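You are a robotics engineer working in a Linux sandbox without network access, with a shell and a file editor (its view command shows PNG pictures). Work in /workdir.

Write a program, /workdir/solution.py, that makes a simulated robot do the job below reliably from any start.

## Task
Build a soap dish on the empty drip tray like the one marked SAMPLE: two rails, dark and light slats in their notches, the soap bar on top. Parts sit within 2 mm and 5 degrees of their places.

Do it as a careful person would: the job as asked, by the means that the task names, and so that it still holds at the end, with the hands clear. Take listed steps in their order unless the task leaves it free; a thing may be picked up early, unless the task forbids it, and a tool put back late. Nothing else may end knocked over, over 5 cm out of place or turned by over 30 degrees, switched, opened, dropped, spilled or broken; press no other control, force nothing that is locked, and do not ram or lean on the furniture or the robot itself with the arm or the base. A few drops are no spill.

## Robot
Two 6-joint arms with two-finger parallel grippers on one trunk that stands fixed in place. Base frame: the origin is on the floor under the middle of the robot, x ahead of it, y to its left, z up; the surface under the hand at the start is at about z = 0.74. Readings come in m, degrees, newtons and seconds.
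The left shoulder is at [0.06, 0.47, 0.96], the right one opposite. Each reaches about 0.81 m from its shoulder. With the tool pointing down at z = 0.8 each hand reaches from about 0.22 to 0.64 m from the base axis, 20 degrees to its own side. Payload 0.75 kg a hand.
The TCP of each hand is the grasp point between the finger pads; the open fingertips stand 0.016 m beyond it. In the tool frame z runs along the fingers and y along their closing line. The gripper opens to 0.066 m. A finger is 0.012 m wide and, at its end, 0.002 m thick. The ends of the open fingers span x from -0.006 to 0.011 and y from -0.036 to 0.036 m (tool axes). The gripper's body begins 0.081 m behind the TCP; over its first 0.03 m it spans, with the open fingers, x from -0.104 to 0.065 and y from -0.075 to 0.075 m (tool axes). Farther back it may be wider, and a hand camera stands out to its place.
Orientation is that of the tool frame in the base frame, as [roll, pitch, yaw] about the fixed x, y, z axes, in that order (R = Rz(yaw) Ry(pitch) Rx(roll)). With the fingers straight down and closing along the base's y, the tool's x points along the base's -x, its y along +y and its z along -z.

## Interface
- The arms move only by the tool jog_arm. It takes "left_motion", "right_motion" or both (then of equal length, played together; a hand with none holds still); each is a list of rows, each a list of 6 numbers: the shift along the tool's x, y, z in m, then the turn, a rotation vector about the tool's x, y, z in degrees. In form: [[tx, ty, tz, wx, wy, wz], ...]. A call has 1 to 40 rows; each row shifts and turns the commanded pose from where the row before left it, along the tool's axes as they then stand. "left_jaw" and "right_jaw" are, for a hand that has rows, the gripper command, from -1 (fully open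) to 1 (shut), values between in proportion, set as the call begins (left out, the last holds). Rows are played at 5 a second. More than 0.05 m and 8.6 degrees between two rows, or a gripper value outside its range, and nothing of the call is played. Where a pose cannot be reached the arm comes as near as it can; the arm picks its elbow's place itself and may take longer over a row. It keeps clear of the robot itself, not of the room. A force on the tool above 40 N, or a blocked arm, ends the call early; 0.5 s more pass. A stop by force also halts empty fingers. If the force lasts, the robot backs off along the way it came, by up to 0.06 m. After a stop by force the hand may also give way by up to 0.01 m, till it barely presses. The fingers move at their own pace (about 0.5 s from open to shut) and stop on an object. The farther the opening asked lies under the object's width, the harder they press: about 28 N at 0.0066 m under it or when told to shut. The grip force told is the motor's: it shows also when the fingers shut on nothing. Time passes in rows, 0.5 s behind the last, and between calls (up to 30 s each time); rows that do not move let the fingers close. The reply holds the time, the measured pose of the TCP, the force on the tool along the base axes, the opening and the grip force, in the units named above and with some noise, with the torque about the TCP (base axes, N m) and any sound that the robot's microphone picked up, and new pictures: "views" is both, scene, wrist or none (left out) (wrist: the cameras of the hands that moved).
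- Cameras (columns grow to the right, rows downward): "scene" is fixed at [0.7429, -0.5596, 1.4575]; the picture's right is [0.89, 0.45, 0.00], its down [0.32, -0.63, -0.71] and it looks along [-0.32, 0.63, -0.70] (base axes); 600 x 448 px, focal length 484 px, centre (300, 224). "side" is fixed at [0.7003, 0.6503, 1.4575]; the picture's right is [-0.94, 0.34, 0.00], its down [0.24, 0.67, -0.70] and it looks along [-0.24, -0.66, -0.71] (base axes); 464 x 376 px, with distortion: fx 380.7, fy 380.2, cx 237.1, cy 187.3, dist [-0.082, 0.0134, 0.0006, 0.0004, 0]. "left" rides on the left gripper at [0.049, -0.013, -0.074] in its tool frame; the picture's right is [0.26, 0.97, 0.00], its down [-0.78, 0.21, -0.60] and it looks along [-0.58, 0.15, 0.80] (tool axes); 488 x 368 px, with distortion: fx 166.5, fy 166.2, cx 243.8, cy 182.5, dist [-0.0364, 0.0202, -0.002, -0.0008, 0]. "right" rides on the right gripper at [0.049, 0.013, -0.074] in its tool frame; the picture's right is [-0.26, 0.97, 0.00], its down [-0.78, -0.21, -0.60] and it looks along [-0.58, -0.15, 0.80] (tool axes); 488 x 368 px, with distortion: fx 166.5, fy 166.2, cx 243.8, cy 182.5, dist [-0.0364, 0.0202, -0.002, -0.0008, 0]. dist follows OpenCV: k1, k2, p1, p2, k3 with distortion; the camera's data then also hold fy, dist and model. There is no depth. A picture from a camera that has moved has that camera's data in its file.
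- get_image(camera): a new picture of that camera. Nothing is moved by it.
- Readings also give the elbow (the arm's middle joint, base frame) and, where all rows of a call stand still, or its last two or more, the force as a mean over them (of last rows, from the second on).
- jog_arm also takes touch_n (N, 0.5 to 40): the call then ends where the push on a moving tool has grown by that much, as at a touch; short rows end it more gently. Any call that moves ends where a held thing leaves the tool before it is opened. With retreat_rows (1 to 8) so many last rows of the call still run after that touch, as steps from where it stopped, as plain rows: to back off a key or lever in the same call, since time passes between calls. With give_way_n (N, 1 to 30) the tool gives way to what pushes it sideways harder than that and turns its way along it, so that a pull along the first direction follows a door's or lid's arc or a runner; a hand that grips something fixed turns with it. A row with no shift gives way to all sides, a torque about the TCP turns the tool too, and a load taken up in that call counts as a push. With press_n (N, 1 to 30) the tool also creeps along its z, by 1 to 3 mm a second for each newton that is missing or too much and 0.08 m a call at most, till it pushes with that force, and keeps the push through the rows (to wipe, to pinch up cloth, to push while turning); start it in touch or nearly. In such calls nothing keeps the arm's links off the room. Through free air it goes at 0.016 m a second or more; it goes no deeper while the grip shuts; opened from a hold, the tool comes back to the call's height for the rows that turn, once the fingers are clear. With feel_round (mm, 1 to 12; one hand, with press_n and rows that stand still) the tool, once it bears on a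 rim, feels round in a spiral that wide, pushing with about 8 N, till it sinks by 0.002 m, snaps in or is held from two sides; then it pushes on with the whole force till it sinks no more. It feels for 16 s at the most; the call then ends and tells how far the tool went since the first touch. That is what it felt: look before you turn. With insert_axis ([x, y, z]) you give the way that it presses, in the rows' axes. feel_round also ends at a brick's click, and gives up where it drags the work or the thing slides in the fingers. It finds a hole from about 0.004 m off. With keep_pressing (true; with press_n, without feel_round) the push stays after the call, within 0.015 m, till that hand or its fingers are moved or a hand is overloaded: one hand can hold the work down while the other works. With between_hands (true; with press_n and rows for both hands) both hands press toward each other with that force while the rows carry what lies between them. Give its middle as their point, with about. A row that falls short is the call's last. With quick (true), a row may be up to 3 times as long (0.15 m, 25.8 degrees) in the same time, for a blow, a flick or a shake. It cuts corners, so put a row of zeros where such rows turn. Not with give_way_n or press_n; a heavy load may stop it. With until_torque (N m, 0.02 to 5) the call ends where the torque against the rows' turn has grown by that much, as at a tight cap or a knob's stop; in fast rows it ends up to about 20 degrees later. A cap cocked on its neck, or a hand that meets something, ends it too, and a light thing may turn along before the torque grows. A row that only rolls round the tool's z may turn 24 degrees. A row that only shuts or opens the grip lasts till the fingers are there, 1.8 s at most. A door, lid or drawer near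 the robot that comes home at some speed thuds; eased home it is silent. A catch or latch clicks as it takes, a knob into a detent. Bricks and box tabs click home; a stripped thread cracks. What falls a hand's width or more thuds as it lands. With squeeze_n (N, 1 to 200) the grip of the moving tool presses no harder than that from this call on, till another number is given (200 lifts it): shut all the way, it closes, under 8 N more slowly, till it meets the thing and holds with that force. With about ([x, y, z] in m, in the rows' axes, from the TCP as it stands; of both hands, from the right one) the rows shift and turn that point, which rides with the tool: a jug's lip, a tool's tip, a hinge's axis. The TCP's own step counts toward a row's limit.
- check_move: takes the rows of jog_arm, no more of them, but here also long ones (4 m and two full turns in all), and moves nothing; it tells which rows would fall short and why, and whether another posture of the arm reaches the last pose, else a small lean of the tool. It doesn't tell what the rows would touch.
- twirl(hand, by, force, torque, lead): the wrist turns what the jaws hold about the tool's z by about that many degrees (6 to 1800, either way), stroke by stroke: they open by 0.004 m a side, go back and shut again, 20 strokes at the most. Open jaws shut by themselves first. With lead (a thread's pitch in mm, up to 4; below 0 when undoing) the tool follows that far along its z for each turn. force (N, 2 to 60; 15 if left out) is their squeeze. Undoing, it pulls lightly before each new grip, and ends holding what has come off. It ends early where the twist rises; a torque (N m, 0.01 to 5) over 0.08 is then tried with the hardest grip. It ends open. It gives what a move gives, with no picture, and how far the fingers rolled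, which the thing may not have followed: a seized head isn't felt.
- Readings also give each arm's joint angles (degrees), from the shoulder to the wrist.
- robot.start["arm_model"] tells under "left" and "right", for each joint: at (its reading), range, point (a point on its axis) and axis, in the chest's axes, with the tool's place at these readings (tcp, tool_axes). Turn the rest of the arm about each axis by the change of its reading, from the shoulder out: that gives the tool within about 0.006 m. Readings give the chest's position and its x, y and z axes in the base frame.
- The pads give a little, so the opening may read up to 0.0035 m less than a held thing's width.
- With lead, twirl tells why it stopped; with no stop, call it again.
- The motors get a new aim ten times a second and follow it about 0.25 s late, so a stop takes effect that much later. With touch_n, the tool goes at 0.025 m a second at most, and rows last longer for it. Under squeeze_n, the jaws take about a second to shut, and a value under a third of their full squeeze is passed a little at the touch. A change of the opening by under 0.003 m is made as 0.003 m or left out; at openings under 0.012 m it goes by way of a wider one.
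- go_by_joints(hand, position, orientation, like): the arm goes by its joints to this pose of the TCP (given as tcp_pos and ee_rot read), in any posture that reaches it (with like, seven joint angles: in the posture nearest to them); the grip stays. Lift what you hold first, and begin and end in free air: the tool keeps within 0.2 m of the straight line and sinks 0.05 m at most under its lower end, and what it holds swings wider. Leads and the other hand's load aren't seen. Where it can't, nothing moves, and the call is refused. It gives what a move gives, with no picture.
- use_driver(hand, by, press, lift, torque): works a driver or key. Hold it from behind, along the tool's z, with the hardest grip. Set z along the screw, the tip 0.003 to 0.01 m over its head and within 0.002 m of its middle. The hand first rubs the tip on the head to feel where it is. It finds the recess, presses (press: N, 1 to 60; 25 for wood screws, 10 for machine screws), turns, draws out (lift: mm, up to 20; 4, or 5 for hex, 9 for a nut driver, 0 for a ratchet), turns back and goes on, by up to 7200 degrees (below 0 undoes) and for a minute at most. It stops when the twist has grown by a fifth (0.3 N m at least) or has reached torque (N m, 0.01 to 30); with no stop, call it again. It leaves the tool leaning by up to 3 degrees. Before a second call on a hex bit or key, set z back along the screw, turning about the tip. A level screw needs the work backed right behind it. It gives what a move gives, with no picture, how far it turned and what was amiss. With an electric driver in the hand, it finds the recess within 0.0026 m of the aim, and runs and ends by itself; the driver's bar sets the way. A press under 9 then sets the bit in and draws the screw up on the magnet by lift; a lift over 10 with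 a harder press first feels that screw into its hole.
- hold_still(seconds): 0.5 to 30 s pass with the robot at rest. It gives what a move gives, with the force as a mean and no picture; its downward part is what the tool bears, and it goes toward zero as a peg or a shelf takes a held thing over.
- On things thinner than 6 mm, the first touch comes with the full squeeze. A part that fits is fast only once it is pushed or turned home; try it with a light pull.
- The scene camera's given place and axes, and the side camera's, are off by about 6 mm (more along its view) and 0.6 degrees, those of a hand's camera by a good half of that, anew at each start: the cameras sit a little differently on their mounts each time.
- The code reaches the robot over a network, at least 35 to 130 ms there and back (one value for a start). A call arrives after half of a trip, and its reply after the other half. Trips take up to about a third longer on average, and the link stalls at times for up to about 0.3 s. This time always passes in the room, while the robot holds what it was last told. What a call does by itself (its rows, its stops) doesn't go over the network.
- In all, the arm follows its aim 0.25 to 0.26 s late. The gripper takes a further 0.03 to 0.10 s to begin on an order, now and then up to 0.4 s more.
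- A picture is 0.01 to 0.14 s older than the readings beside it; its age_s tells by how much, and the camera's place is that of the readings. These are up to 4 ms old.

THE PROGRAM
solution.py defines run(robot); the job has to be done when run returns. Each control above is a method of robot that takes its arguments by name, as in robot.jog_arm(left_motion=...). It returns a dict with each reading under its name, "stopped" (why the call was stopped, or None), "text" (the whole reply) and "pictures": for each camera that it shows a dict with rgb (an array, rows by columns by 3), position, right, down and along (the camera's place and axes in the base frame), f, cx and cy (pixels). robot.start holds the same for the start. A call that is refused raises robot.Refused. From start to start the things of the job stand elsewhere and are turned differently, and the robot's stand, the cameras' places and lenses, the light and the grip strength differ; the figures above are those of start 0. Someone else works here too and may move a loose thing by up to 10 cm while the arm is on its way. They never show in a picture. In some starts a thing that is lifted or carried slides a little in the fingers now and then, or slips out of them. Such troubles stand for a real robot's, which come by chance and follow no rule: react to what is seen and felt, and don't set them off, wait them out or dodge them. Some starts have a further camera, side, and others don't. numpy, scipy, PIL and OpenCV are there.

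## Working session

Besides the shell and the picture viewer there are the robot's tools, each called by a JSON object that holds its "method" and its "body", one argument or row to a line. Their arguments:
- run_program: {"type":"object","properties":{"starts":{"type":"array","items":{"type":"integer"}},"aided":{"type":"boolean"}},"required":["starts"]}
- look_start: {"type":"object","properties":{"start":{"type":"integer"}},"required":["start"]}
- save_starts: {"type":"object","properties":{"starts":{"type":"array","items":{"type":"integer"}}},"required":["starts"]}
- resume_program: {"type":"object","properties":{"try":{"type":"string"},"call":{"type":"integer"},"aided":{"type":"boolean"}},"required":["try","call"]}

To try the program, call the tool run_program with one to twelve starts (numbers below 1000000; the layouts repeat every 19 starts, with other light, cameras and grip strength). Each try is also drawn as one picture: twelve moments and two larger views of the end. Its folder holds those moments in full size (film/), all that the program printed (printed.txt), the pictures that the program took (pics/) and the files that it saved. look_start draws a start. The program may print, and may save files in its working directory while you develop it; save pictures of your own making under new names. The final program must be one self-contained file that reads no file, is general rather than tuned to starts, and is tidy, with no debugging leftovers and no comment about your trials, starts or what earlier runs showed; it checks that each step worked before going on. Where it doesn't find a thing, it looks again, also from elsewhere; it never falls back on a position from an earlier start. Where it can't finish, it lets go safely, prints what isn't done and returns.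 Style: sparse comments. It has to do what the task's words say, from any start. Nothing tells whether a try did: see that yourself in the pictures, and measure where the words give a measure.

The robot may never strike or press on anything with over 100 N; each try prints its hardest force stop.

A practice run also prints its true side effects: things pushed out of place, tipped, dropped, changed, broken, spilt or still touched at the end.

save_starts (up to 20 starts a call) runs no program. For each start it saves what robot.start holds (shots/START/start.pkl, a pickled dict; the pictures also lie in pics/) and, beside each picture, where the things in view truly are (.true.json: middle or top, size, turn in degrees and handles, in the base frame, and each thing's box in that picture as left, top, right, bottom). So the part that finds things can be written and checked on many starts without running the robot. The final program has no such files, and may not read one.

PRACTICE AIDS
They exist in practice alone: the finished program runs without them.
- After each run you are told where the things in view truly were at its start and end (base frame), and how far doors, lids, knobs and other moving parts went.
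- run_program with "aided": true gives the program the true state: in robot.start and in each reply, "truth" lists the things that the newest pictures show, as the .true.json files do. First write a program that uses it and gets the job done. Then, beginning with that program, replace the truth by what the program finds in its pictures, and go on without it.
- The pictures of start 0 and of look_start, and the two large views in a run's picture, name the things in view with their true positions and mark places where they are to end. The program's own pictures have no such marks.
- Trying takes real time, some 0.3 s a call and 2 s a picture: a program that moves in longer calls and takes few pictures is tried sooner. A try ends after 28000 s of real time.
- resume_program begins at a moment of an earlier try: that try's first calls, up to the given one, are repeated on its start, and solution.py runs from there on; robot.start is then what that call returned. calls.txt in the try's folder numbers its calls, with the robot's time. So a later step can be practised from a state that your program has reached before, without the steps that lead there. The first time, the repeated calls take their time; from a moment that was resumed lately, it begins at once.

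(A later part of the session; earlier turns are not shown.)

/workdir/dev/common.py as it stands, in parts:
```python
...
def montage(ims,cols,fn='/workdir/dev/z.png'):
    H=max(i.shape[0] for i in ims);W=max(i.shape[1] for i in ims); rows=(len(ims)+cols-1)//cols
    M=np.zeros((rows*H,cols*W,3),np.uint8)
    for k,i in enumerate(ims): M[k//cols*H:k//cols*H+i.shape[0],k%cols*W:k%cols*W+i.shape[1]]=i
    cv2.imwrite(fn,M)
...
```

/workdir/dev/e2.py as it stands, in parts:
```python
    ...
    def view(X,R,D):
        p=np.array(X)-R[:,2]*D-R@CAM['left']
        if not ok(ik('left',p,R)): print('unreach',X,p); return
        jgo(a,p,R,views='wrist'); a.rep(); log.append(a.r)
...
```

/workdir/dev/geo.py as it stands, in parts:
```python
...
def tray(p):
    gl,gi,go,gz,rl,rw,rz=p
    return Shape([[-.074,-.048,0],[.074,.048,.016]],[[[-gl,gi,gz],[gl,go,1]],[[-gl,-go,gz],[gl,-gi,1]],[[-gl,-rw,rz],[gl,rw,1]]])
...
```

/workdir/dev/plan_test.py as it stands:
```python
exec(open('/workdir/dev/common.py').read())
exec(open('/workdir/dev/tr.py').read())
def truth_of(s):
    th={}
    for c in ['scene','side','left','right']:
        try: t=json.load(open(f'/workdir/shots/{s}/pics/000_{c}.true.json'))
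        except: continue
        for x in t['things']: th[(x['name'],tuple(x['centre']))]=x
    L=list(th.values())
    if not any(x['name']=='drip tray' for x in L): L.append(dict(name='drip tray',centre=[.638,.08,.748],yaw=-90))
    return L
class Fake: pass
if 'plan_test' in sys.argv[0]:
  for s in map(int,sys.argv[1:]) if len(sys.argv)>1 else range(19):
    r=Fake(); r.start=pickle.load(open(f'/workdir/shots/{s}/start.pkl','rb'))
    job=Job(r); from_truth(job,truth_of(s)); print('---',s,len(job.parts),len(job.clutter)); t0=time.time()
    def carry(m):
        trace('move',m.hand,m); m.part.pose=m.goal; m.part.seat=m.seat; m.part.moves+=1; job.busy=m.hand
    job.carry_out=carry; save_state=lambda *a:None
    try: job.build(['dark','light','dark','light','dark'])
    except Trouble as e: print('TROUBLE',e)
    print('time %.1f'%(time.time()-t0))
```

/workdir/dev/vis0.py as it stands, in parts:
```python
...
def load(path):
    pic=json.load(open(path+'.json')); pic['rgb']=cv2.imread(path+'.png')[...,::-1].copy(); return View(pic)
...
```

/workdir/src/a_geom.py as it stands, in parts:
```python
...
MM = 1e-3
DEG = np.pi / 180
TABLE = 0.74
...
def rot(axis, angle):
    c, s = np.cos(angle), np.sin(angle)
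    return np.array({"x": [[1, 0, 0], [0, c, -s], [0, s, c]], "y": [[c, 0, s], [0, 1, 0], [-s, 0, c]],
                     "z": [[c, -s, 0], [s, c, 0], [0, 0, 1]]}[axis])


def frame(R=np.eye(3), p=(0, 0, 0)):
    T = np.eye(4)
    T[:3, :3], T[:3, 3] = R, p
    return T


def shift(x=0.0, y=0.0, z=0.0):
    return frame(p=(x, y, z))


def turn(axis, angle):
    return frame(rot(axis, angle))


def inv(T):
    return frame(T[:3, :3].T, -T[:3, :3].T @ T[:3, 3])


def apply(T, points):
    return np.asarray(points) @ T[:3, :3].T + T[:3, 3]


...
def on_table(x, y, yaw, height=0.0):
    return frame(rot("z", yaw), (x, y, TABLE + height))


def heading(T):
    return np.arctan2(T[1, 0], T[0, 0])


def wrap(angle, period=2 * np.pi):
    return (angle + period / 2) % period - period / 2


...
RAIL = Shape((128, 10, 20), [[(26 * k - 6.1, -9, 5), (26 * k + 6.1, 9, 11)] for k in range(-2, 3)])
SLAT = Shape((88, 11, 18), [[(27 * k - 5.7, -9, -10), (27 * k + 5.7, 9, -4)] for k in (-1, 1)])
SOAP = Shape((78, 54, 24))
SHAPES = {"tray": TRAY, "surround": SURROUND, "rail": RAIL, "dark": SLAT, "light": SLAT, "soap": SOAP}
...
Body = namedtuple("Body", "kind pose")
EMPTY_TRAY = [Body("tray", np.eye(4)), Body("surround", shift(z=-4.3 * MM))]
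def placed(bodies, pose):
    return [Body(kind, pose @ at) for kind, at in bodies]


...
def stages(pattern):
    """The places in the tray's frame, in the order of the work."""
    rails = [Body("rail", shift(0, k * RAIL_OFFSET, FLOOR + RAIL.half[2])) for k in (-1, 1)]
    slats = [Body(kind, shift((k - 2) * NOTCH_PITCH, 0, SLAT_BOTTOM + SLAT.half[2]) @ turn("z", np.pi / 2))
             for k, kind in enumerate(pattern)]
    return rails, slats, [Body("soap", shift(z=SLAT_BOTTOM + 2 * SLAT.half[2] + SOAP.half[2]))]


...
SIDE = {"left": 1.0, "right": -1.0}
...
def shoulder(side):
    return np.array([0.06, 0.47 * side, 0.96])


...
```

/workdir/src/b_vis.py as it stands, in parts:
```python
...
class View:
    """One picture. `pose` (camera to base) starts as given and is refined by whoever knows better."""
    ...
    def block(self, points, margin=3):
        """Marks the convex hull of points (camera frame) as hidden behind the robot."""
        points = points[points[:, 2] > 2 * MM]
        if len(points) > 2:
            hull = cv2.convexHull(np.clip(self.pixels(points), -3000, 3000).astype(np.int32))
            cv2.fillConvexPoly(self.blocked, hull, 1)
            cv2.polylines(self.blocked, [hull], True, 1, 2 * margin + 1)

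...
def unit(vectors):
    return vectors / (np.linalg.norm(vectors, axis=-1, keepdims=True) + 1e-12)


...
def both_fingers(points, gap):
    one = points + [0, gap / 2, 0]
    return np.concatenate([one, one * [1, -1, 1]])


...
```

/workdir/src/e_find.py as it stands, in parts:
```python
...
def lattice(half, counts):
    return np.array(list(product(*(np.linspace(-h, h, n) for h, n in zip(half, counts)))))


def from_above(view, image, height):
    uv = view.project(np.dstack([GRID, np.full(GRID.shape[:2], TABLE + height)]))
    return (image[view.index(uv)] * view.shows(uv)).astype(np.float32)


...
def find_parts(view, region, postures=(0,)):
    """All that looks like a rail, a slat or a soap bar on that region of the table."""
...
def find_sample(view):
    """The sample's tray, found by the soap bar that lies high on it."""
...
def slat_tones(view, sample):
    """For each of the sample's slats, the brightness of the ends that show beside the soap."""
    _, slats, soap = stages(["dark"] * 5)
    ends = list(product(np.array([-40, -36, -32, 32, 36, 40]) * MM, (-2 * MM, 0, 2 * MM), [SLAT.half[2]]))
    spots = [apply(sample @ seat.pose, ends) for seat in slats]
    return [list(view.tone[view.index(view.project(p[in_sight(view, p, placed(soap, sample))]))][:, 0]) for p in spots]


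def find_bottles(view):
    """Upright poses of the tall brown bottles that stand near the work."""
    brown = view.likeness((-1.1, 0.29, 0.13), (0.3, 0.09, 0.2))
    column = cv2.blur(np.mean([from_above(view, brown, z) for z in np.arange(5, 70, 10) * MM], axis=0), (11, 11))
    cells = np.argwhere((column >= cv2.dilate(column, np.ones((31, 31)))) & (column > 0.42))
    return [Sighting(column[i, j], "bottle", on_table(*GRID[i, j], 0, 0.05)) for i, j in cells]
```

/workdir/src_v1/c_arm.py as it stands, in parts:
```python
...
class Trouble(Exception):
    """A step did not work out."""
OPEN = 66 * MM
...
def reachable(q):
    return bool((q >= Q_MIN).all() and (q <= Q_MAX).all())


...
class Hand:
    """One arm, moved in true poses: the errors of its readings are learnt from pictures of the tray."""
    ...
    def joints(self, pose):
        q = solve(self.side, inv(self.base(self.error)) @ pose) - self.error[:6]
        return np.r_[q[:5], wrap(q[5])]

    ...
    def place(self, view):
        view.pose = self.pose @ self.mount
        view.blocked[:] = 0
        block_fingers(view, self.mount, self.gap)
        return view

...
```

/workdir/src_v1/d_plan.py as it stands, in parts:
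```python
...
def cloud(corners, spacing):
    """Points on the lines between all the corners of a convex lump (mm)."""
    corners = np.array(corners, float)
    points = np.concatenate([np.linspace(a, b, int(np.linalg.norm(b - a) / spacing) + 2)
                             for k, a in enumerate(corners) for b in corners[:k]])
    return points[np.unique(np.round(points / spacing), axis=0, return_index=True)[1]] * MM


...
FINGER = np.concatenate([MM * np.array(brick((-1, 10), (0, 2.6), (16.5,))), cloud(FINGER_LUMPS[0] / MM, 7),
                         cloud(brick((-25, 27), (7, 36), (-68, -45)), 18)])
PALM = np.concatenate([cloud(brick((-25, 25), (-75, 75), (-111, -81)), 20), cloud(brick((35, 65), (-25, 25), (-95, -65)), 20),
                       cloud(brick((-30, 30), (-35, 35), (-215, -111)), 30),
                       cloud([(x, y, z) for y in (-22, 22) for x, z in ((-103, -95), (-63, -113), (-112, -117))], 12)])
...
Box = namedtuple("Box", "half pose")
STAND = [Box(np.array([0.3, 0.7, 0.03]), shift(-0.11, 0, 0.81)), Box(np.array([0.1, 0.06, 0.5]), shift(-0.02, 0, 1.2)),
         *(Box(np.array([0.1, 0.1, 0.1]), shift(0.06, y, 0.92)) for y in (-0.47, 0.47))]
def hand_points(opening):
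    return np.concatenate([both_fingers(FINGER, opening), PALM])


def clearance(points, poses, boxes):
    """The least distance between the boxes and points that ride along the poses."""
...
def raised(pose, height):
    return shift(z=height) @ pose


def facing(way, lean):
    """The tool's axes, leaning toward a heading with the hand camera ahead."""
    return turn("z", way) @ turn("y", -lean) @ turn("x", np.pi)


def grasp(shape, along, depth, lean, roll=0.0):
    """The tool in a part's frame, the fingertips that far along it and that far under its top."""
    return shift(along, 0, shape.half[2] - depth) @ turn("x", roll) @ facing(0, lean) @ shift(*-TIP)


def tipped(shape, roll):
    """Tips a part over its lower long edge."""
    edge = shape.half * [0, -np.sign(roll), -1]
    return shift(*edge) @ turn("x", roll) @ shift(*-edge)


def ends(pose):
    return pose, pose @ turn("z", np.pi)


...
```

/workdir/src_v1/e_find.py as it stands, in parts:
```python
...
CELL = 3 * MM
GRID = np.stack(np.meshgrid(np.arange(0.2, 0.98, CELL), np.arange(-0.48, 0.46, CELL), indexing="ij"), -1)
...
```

View /workdir/dev/z.png

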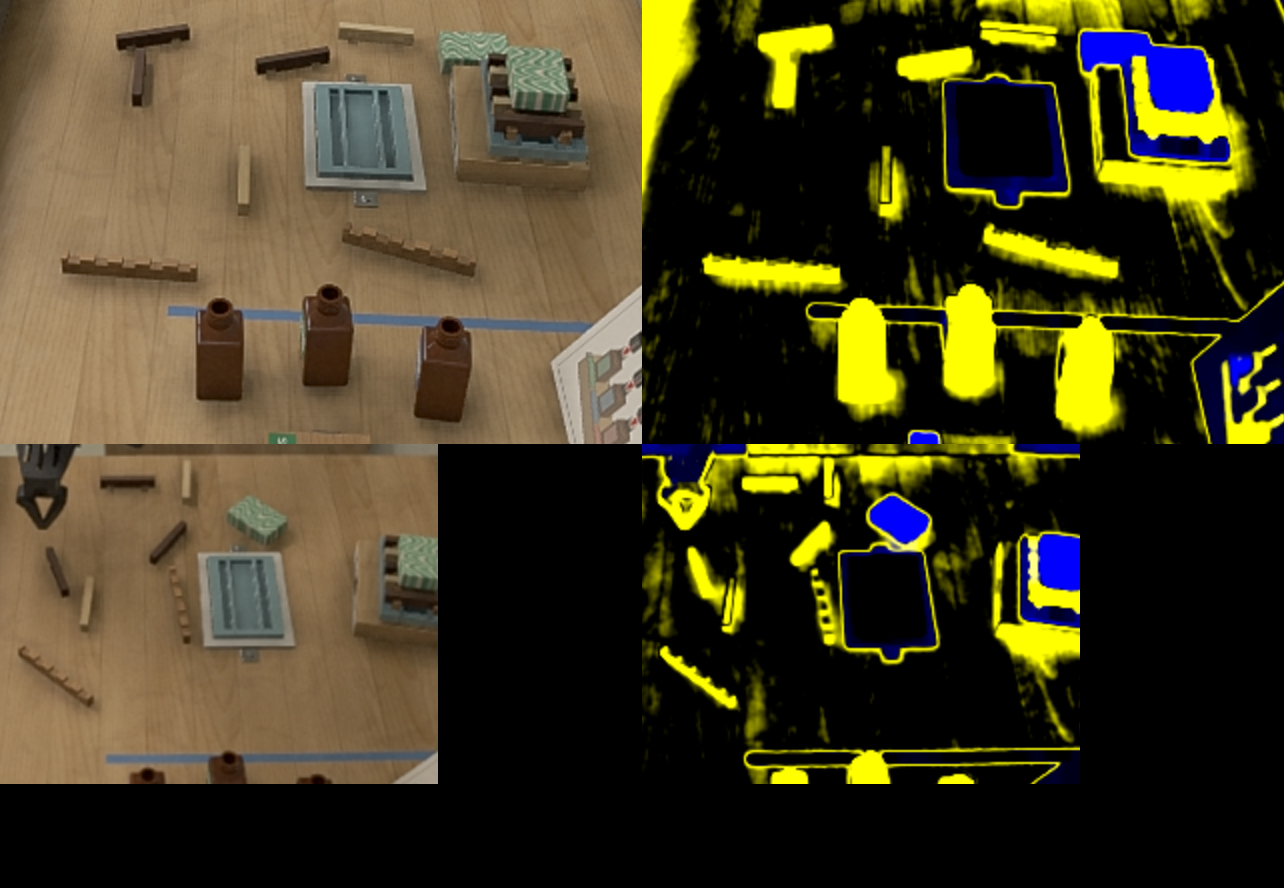

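```bash
cd /workdir && cp src/f_job.py /tmp/f_job_old.py && rm src/f_job.py && cat > src/f_world.py <<'EOF'


# ---------------------------------------------------------------- what is known of the table

TABLE_TOP = Box(np.array([1.0, 1.0, 0.1]), shift(z=TABLE - 0.1))
SAMPLE_BOXES = [Box(np.array([85, 60, 38]) * MM, shift(z=-2 * MM)), Box(SOAP.half, stages([])[2][0].pose)]
BOTTLE = np.array([25, 25, 50]) * MM
BELIEVED = 0.95


class Part:
    def __init__(self, merit, kind, pose):
        self.merit, self.kind, self.shape, self.pose = merit, kind, SHAPES[kind], pose
        self.seat, self.moves = None, 0

    @property
    def box(self):
        return Box(self.shape.half, self.pose)


def apart(a, b):
    return np.linalg.norm(a[:2, 3] - b[:2, 3])


def overlap(part, others):
    return clearance(lattice(part.shape.half * (0.95, 0.5, 0.5), (20, 3, 2)), [part.pose], [p.box for p in others]) == 0


class World:
    def __init__(self, hands):
        self.hands = hands
        self.tray = self.sample = None
        self.parts, self.bottles = [], []
        self.tones = [[] for _ in range(5)]

    @property
    def seated(self):
        return [part.seat for part in self.parts if part.seat]

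    @property
    def loose(self):
        return [part for part in self.parts if not part.seat]

    @property
    def pattern(self):
        tones = [np.median(values) for values in self.tones]
        return ["dark" if tone < (min(tones) + max(tones)) / 2 else "light" for tone in tones]

    def fixtures(self):
        boxes = [Box(SHAPES[kind].half, pose) for kind, pose in placed(EMPTY_TRAY, self.tray)]
        boxes += [Box(half, self.sample.pose @ at) for half, at in SAMPLE_BOXES] if self.sample else []
        return boxes + [Box(BOTTLE, bottle.pose) for bottle in self.bottles]

    def boxes(self, without=None):
        """All that the hands keep clear of; the table beyond the bottles counts as taken."""
        drift = shift(*np.mean([hand.error[6:9] for hand in self.hands], axis=0))
        beyond = [Box(np.array([0.05, 0.1, 0.05]), shift(y=0.11 * np.sign(b.pose[1, 3])) @ b.pose) for b in self.bottles]
        return [*(Box(half, drift @ pose) for half, pose in STAND), *self.fixtures(), *beyond,
                *(part.box for part in self.parts if part is not without)]

    def around(self, part):
        """The bodies that may hide the part or lie behind it."""
        bodies = placed(EMPTY_TRAY, self.tray) + [Body(p.kind, p.pose) for p in self.parts if p is not part]
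        return [body for body in bodies if apart(body.pose, part.pose) < 0.16]

    def note_surroundings(self, view):
        sample = find_sample(view)
        if sample and sample.merit > 1.6 and apart(sample.pose, self.tray) > 0.1:
            pose = min(ends(sample.pose), key=lambda pose: abs(wrap(heading(pose) - heading(self.tray))))
            self.tones = [old + new for old, new in zip(self.tones, slat_tones(view, pose))]
            self.sample = self.sample or sample._replace(pose=pose)
        for bottle in find_bottles(view):
            if all(apart(bottle.pose, other.pose) > 0.04 for other in self.bottles):
                self.bottles.append(bottle)

    def note_parts(self, view, postures=(0,)):
        """Adds what the view shows on the table; of two sightings at one spot the clearer one stays."""
        for half, pose in self.fixtures():
            view.block(apply(inv(view.pose) @ pose, lattice(half, (2, 2, 2))), 1)
        region = (np.linalg.norm(GRID - view.pose[:2, 3], axis=2) < 0.33) & (GRID[..., 0] > 0.22)
        for part in (Part(*sighting) for sighting in find_parts(view, region, postures)):
            rivals = [other for other in self.loose if overlap(part, [other])]
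            if part.merit > max([BELIEVED, *(other.merit for other in rivals)]):
                self.parts = [other for other in self.parts if other not in rivals] + [part]
EOF
cat > src/g_plan.py <<'EOF'


# ---------------------------------------------------------------- choosing the next move

DEPTH = {RAIL: 6.5 * MM, SLAT: 7 * MM, SOAP: 11 * MM}
# Where along a part the fingers may hold it to set it in, with what each place costs.
HOLDS = {RAIL: {-54 * MM: 0}, SLAT: {0 * MM: 0, -7 * MM: 0.8, -14 * MM: 2.5}, SOAP: {-12 * MM: 0, -24 * MM: 1}}
PITCH = {RAIL: 7 * DEG, SLAT: 0.0, SOAP: 0.0}
LEANS = np.array([42, 38, 33, 27]) * DEG
PICK_ROLLS = np.array([0, 5, -5, 10, -10, 15, 20, 24, 28, 32, 36]) * DEG

Setting = namedtuple("Setting", "cost hand along lean goal roll seat")
Move = namedtuple("Move", "cost hand part start hold goal roll seat")


def opening_for(shape, spare):
    return min(2 * shape.half[1] + spare, OPEN)


def inward(hand, pose):
    """The sign of the roll that tips a part's top toward the hand's shoulder."""
    return -np.sign(apply(inv(pose), shoulder(hand.side))[1])


def within_reach(hand, pose):
    away = (pose[:3, 3] - shoulder(hand.side)) * [1, 1, 0]
    return all(reachable(hand.joints(shift(*step) @ pose)) for step in (unit(away) * 4 * MM, (0, 0, 0.04)))


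def room(world, tool, part):
    """What is left between the opened hand and everything but the part, on its way down to this pose."""
    poses, boxes = (tool, raised(tool, 12 * MM), raised(tool, 30 * MM)), world.boxes(part)
    return min(clearance(both_fingers(FINGER, opening_for(part.shape, 16 * MM)), poses, boxes),
               clearance(PALM, poses, [TABLE_TOP, *boxes]) - 6 * MM)


def best_pick(world, hand, part, pose, along, lean):
    """The cost, the part's pose seen from the better end, and the grasp; None if there is none."""
    found = []
    for start in ends(pose):
        for roll in PICK_ROLLS * inward(hand, start):
            hold = grasp(part.shape, along, DEPTH[part.shape], lean, roll)
            if within_reach(hand, start @ hold):
                left = room(world, start @ hold, part)
                if left > 3 * MM:
                    found.append(((roll / (11 * DEG)) ** 2 + max(8 - left / MM, 0) * 0.4, start, hold))
                    break
    return min(found, key=lambda f: f[0], default=None)


def all_settings(world, seats, shape):
    """All the ways to hold a part over these seats, each with the least roll that brings it within reach."""
    boxes = [box for box in world.boxes() if apart(box.pose, world.tray) > 0.07]
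    points = hand_points(opening_for(shape, 10 * MM))
    for hand, seat, (along, penalty), lean in product(world.hands, seats, HOLDS[shape].items(), LEANS):
        hold = grasp(shape, along, DEPTH[shape], lean - PITCH[shape])
        for roll, goal in product(np.arange(0.1 if shape is SOAP else 10, 24, 1.5) * DEG, ends(world.tray @ seat.pose)):
            tool = goal @ tipped(shape, roll * inward(hand, goal)) @ hold
            if within_reach(hand, tool) and clearance(points, [tool], boxes) > 4 * MM:
                cost = max(roll / DEG - 10, 0) * 0.5 + penalty + 3 * abs(lean - 38 * DEG)
                yield Setting(cost, hand, along, lean, goal, roll * inward(hand, goal), seat)
                break


def direct_moves(world, settings, part, pose):
    picks = {}
    for cost, hand, along, lean, goal, roll, seat in settings:
        if seat.kind == part.kind:
            if (hand, along, lean) not in picks:
                picks[hand, along, lean] = best_pick(world, hand, part, pose, along, lean)
            pick = picks[hand, along, lean]
            if pick:
                yield Move(cost + pick[0], hand, part, *pick[1:], goal, roll, seat)


def free_spots(world, part):
    spots = [on_table(x, y, yaw, part.shape.half[2]) for x in np.arange(0.3, 0.53, 0.032)
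             for y in np.arange(-0.256, 0.26, 0.032) for yaw in np.array([-60, -30, 0, 30, 60]) * DEG]
    spots.sort(key=lambda spot: apart(spot, part.pose))
    points, boxes = cloud(part.shape.corners / MM, 12), world.boxes(part)
    return [spot for spot in spots if clearance(points, [spot], boxes) > 25 * MM]


def staging_move(world, settings, part):
    """Takes a part to a spot on the table from where one of the best settings can take it on."""
    settings = sorted((s for s in settings if s.seat.kind == part.kind), key=lambda s: s.cost)[:4]
    picks, end = [], part.shape.half[0] - 12 * MM
    for hand, along, lean in product(world.hands, (0, -end / 2, -end), (15 * DEG, *LEANS)):
        pick = best_pick(world, hand, part, part.pose, along, lean)
        if pick:
            picks.append((pick[0] + 2 * abs(lean - 33 * DEG) - 10 * along, hand, *pick[1:], along, lean))
    spots = free_spots(world, part) if picks and settings else []
    for slack, (cost, hand, start, hold, along, lean) in product((1, 4), sorted(picks, key=lambda p: p[0])[:4]):
        level = grasp(part.shape, along, DEPTH[part.shape], lean)
        for goal in (goal for spot in spots for goal in ends(spot)):
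            if within_reach(hand, goal @ level) and room(world, goal @ level, part) > 8 * MM:
                for move in direct_moves(world, settings, part, goal):
                    if move.cost < settings[0].cost + slack:
                        return Move(cost + move.cost + 2.5 + 3 * part.moves, hand, part, start, hold, goal, 0.0, None)
    return None


def choose(world, seats, busy):
    parts = [part for part in world.loose if any(part.kind == seat.kind for seat in seats)]
    if not parts:
        raise Trouble(f"no {seats[0].kind} part is in sight")
    settings = list(all_settings(world, seats, parts[0].shape))
    moves = [move for part in parts for move in direct_moves(world, settings, part, part.pose)]
    if min((m.cost for m in moves), default=99) > min((s.cost for s in settings), default=0) + 2.5:
        moves += filter(None, (staging_move(world, settings, part) for part in parts))
    if not moves:
        raise Trouble(f"no {seats[0].kind} part can be reached")
    return min(moves, key=lambda move: move.cost + 0.3 * (move.hand is not busy))


def viewpoint(world, hand, target, bearing=0.0, spin=0.0, distance=0.115):
    """A pose from which the hand's camera has the target in the clear half of its picture."""
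    way = np.arctan2(*(target - shoulder(hand.side))[1::-1]) + bearing * hand.side
    points, boxes = hand_points(OPEN), [TABLE_TOP, *world.boxes()]
    for further, lean in product((0, 0.04, 0.09), np.array([30, 36, 24, 42, 15, 48, 54, 5, 60]) * DEG):
        pose = shift(*target) @ facing(way, lean) @ turn("z", spin * hand.side) @ shift(-0.022, 0, -distance - further)
        q = hand.joints(pose)
        if reachable(q) and q[1] < 62 * DEG and clearance(points, [pose], boxes) > 20 * MM:
            return pose
    raise Trouble(f"the {hand.name} hand has no place to look from")
EOF
cat > dev/t14.py <<'EOF'
exec(open('/workdir/dev/common.py').read())
exec(open('/workdir/dev/plan_test.py').read().split('\n',2)[2])
ims=[]
for s in map(int,sys.argv[1:]):
    r=Fake(); r.start=pickle.load(open(f'/workdir/shots/{s}/start.pkl','rb'))
    hands=[Hand(r,n) for n in SIDE]; w=World(hands); t=[x for x in truth_of(s) if x['name']=='drip tray'][0]; w.tray=frame(rot('z',-np.pi/2),t['centre'])
    cov=np.zeros(GRID.shape[:2])
    for h in hands:
        for dx,dy,b in eval(os.environ['T']):
            try: p=viewpoint(w,h,np.array([w.tray[0,3]+dx,w.tray[1,3]+dy*h.side,TABLE]),b*DEG,0,.17)
            except Trouble as e: print(e,dx,dy); continue
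            v=View(r.start['pictures'][h.name]); h.q=h.joints(p); h.gap=OPEN; h.place(v)
            m=from_above(v,np.ones(v.blocked.shape),0.01)*(np.linalg.norm(GRID-v.pose[:2,3],axis=2)<.27)
            cov+=cv2.erode(m,np.ones((21,21))); print(h.name,dx,dy,(h.q/DEG).round(),v.pose[:3,3],p[2,3])
    im=cv2.applyColorMap((np.minimum(cov,5)*50).astype(np.uint8),cv2.COLORMAP_JET)
    a=lambda x,y:(int((y+w.tray[1,3]+.48)/CELL),int((x+w.tray[0,3]-.2)/CELL))
    cv2.rectangle(im,a(-.302,-.276),a(.144,.286),(255,255,255)); ims.append(im)
montage(ims,3)
EOF
T="[(-.2,.15,45),(-.03,.17,30),(.12,.17,20)]" python dev/t14.py 0 9 4
```

```text
left -0.2 0.15 [ 68.   8. 123. -41.  46. -80.] [0.29 0.19 0.96] 0.8762243186433546
left -0.03 0.17 [  43.   20.  105.  -35.   38. -111.] [0.46 0.21 0.96] 0.8762243186433546
left 0.12 0.17 [  30.   39.   72.  -20.   44. -141.] [0.61 0.22 0.96] 0.8762243186433546
right -0.2 0.15 [ 70.  14. 115. -40.  47. -85.] [ 0.29 -0.14  0.96] 0.8762243186433546
right -0.03 0.17 [  47.   25.   98.  -32.   40. -114.] [ 0.46 -0.16  0.96] 0.8762243186433546
right 0.12 0.17 [  34.   44.   62.  -18.   48. -144.] [ 0.61 -0.16  0.96] 0.8762243186433546
left -0.2 0.15 [ 58.  10. 121. -41.  46. -81.] [0.34 0.22 0.96] 0.8762243186433546
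left -0.03 0.17 [  36.   23.   99.  -33.   39. -114.] [0.51 0.25 0.96] 0.8762243186433546
left 0.12 0.17 [  25.   45.   60.  -18.   49. -144.] [0.66 0.26 0.96] 0.8762243186433546
right -0.2 0.15 [ 66.  24.  98. -36.  50. -94.] [ 0.34 -0.09  0.96] 0.8762243186433546
right -0.03 0.17 [  46.   36.   77.  -27.   47. -123.] [ 0.51 -0.11  0.96] 0.8762243186433546
right 0.12 0.17 [  37.   57.   43.  -21.   50. -143.] [ 0.64 -0.12  0.95] 0.8646016134933067
left -0.2 0.15 [ 70.  13. 116. -40.  47. -84.] [0.29 0.15 0.96] 0.8762243186433546
left -0.03 0.17 [  47.   24.   99.  -33.   40. -114.] [0.46 0.17 0.96] 0.8762243186433546
left 0.12 0.17 [  34.   43.   64.  -18.   47. -143.] [0.61 0.17 0.96] 0.8762243186433546
right -0.2 0.15 [ 68.   9. 122. -41.  46. -81.] [ 0.29 -0.18  0.96] 0.8762243186433546
right -0.03 0.17 [  44.   21.  104.  -35.   38. -111.] [ 0.46 -0.2   0.96] 0.8762243186433546
right 0.12 0.17 [  31.   40.   70.  -19.   44. -141.] [ 0.61 -0.21  0.96] 0.8762243186433546
```

View /workdir/dev/z.png

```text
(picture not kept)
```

```bash
cd /workdir && sed -i 's/h.gap=OPEN;/h.gap=float(os.environ.get("G",OPEN));/; s/; print(h.name,dx,dy.*$//' dev/t14.py && G=0.005 T="[(-.2,.15,45),(-.09,.17,30),(.02,.17,25),(.13,.17,20)]" python dev/t14.py 0 9 4 && cp dev/z.png /tmp/a.png && G=0.005 T="[(-.2,.15,45),(-.03,.17,30),(.13,.17,20)]" python dev/t14.py 0 9 4 && python -c "
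import cv2,numpy as np
cv2.imwrite('dev/z.png',np.vstack([cv2.imread('/tmp/a.png'),cv2.imread('dev/z.png')]))"
```

```text
(no output)
```

View /workdir/dev/z.png

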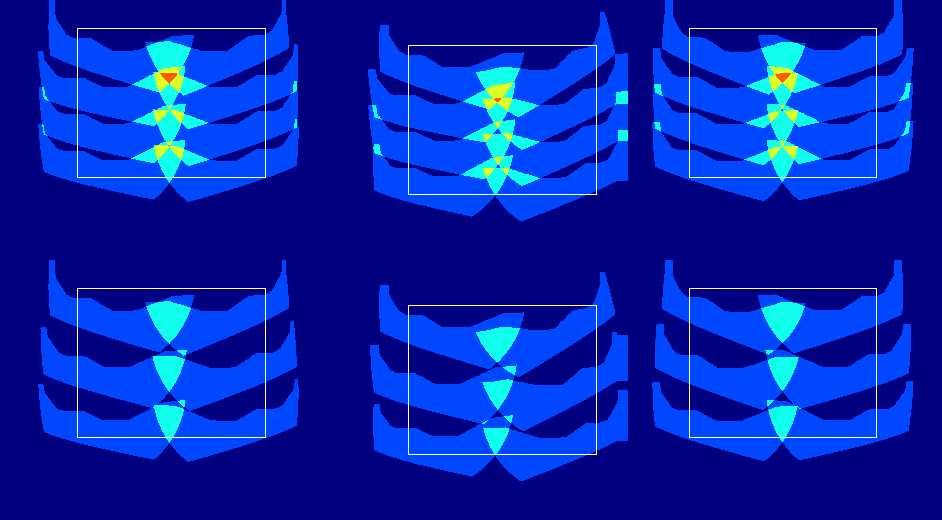

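```bash
cd /workdir && python - <<'EOF'
s=open('src/g_plan.py').read()
s=s.replace('''def viewpoint(world, hand, target, bearing=0.0, spin=0.0, distance=0.115):''','''def viewpoint(world, hand, target, bearing=0.0, spin=0.0, distance=0.115, lean=30 * DEG):''')
s=s.replace('''    for further, lean in product((0, 0.04, 0.09), np.array([30, 36, 24, 42, 15, 48, 54, 5, 60]) * DEG):
        pose = shift(*target) @ facing(way, lean) @''','''    for further, more in product((0, 0.04, 0.09), np.array([0, 6, -6, 12, -15, 18, 24, -25, 30]) * DEG):
        pose = shift(*target) @ facing(way, lean + more) @''')
open('src/g_plan.py','w').write(s)
EOF
sed -i 's/b\*DEG,0,.17)/b*DEG,0,.19,44*DEG)/; s/<.27)/<.3)/' dev/t14.py
T="[(-.22,.15,30),(-.1,.17,25),(.02,.17,20),(.13,.17,15)]" python dev/t14.py 0 9 4 && cp dev/z.png /tmp/a.png && T="[(-.22,.15,20),(-.08,.17,25),(.08,.17,20)]" python dev/t14.py 0 9 4 && python -c "
import cv2,numpy as np
cv2.imwrite('dev/z.png',np.vstack([cv2.imread('/tmp/a.png'),cv2.imread('dev/z.png')]))"
```

```text
(no output)
```

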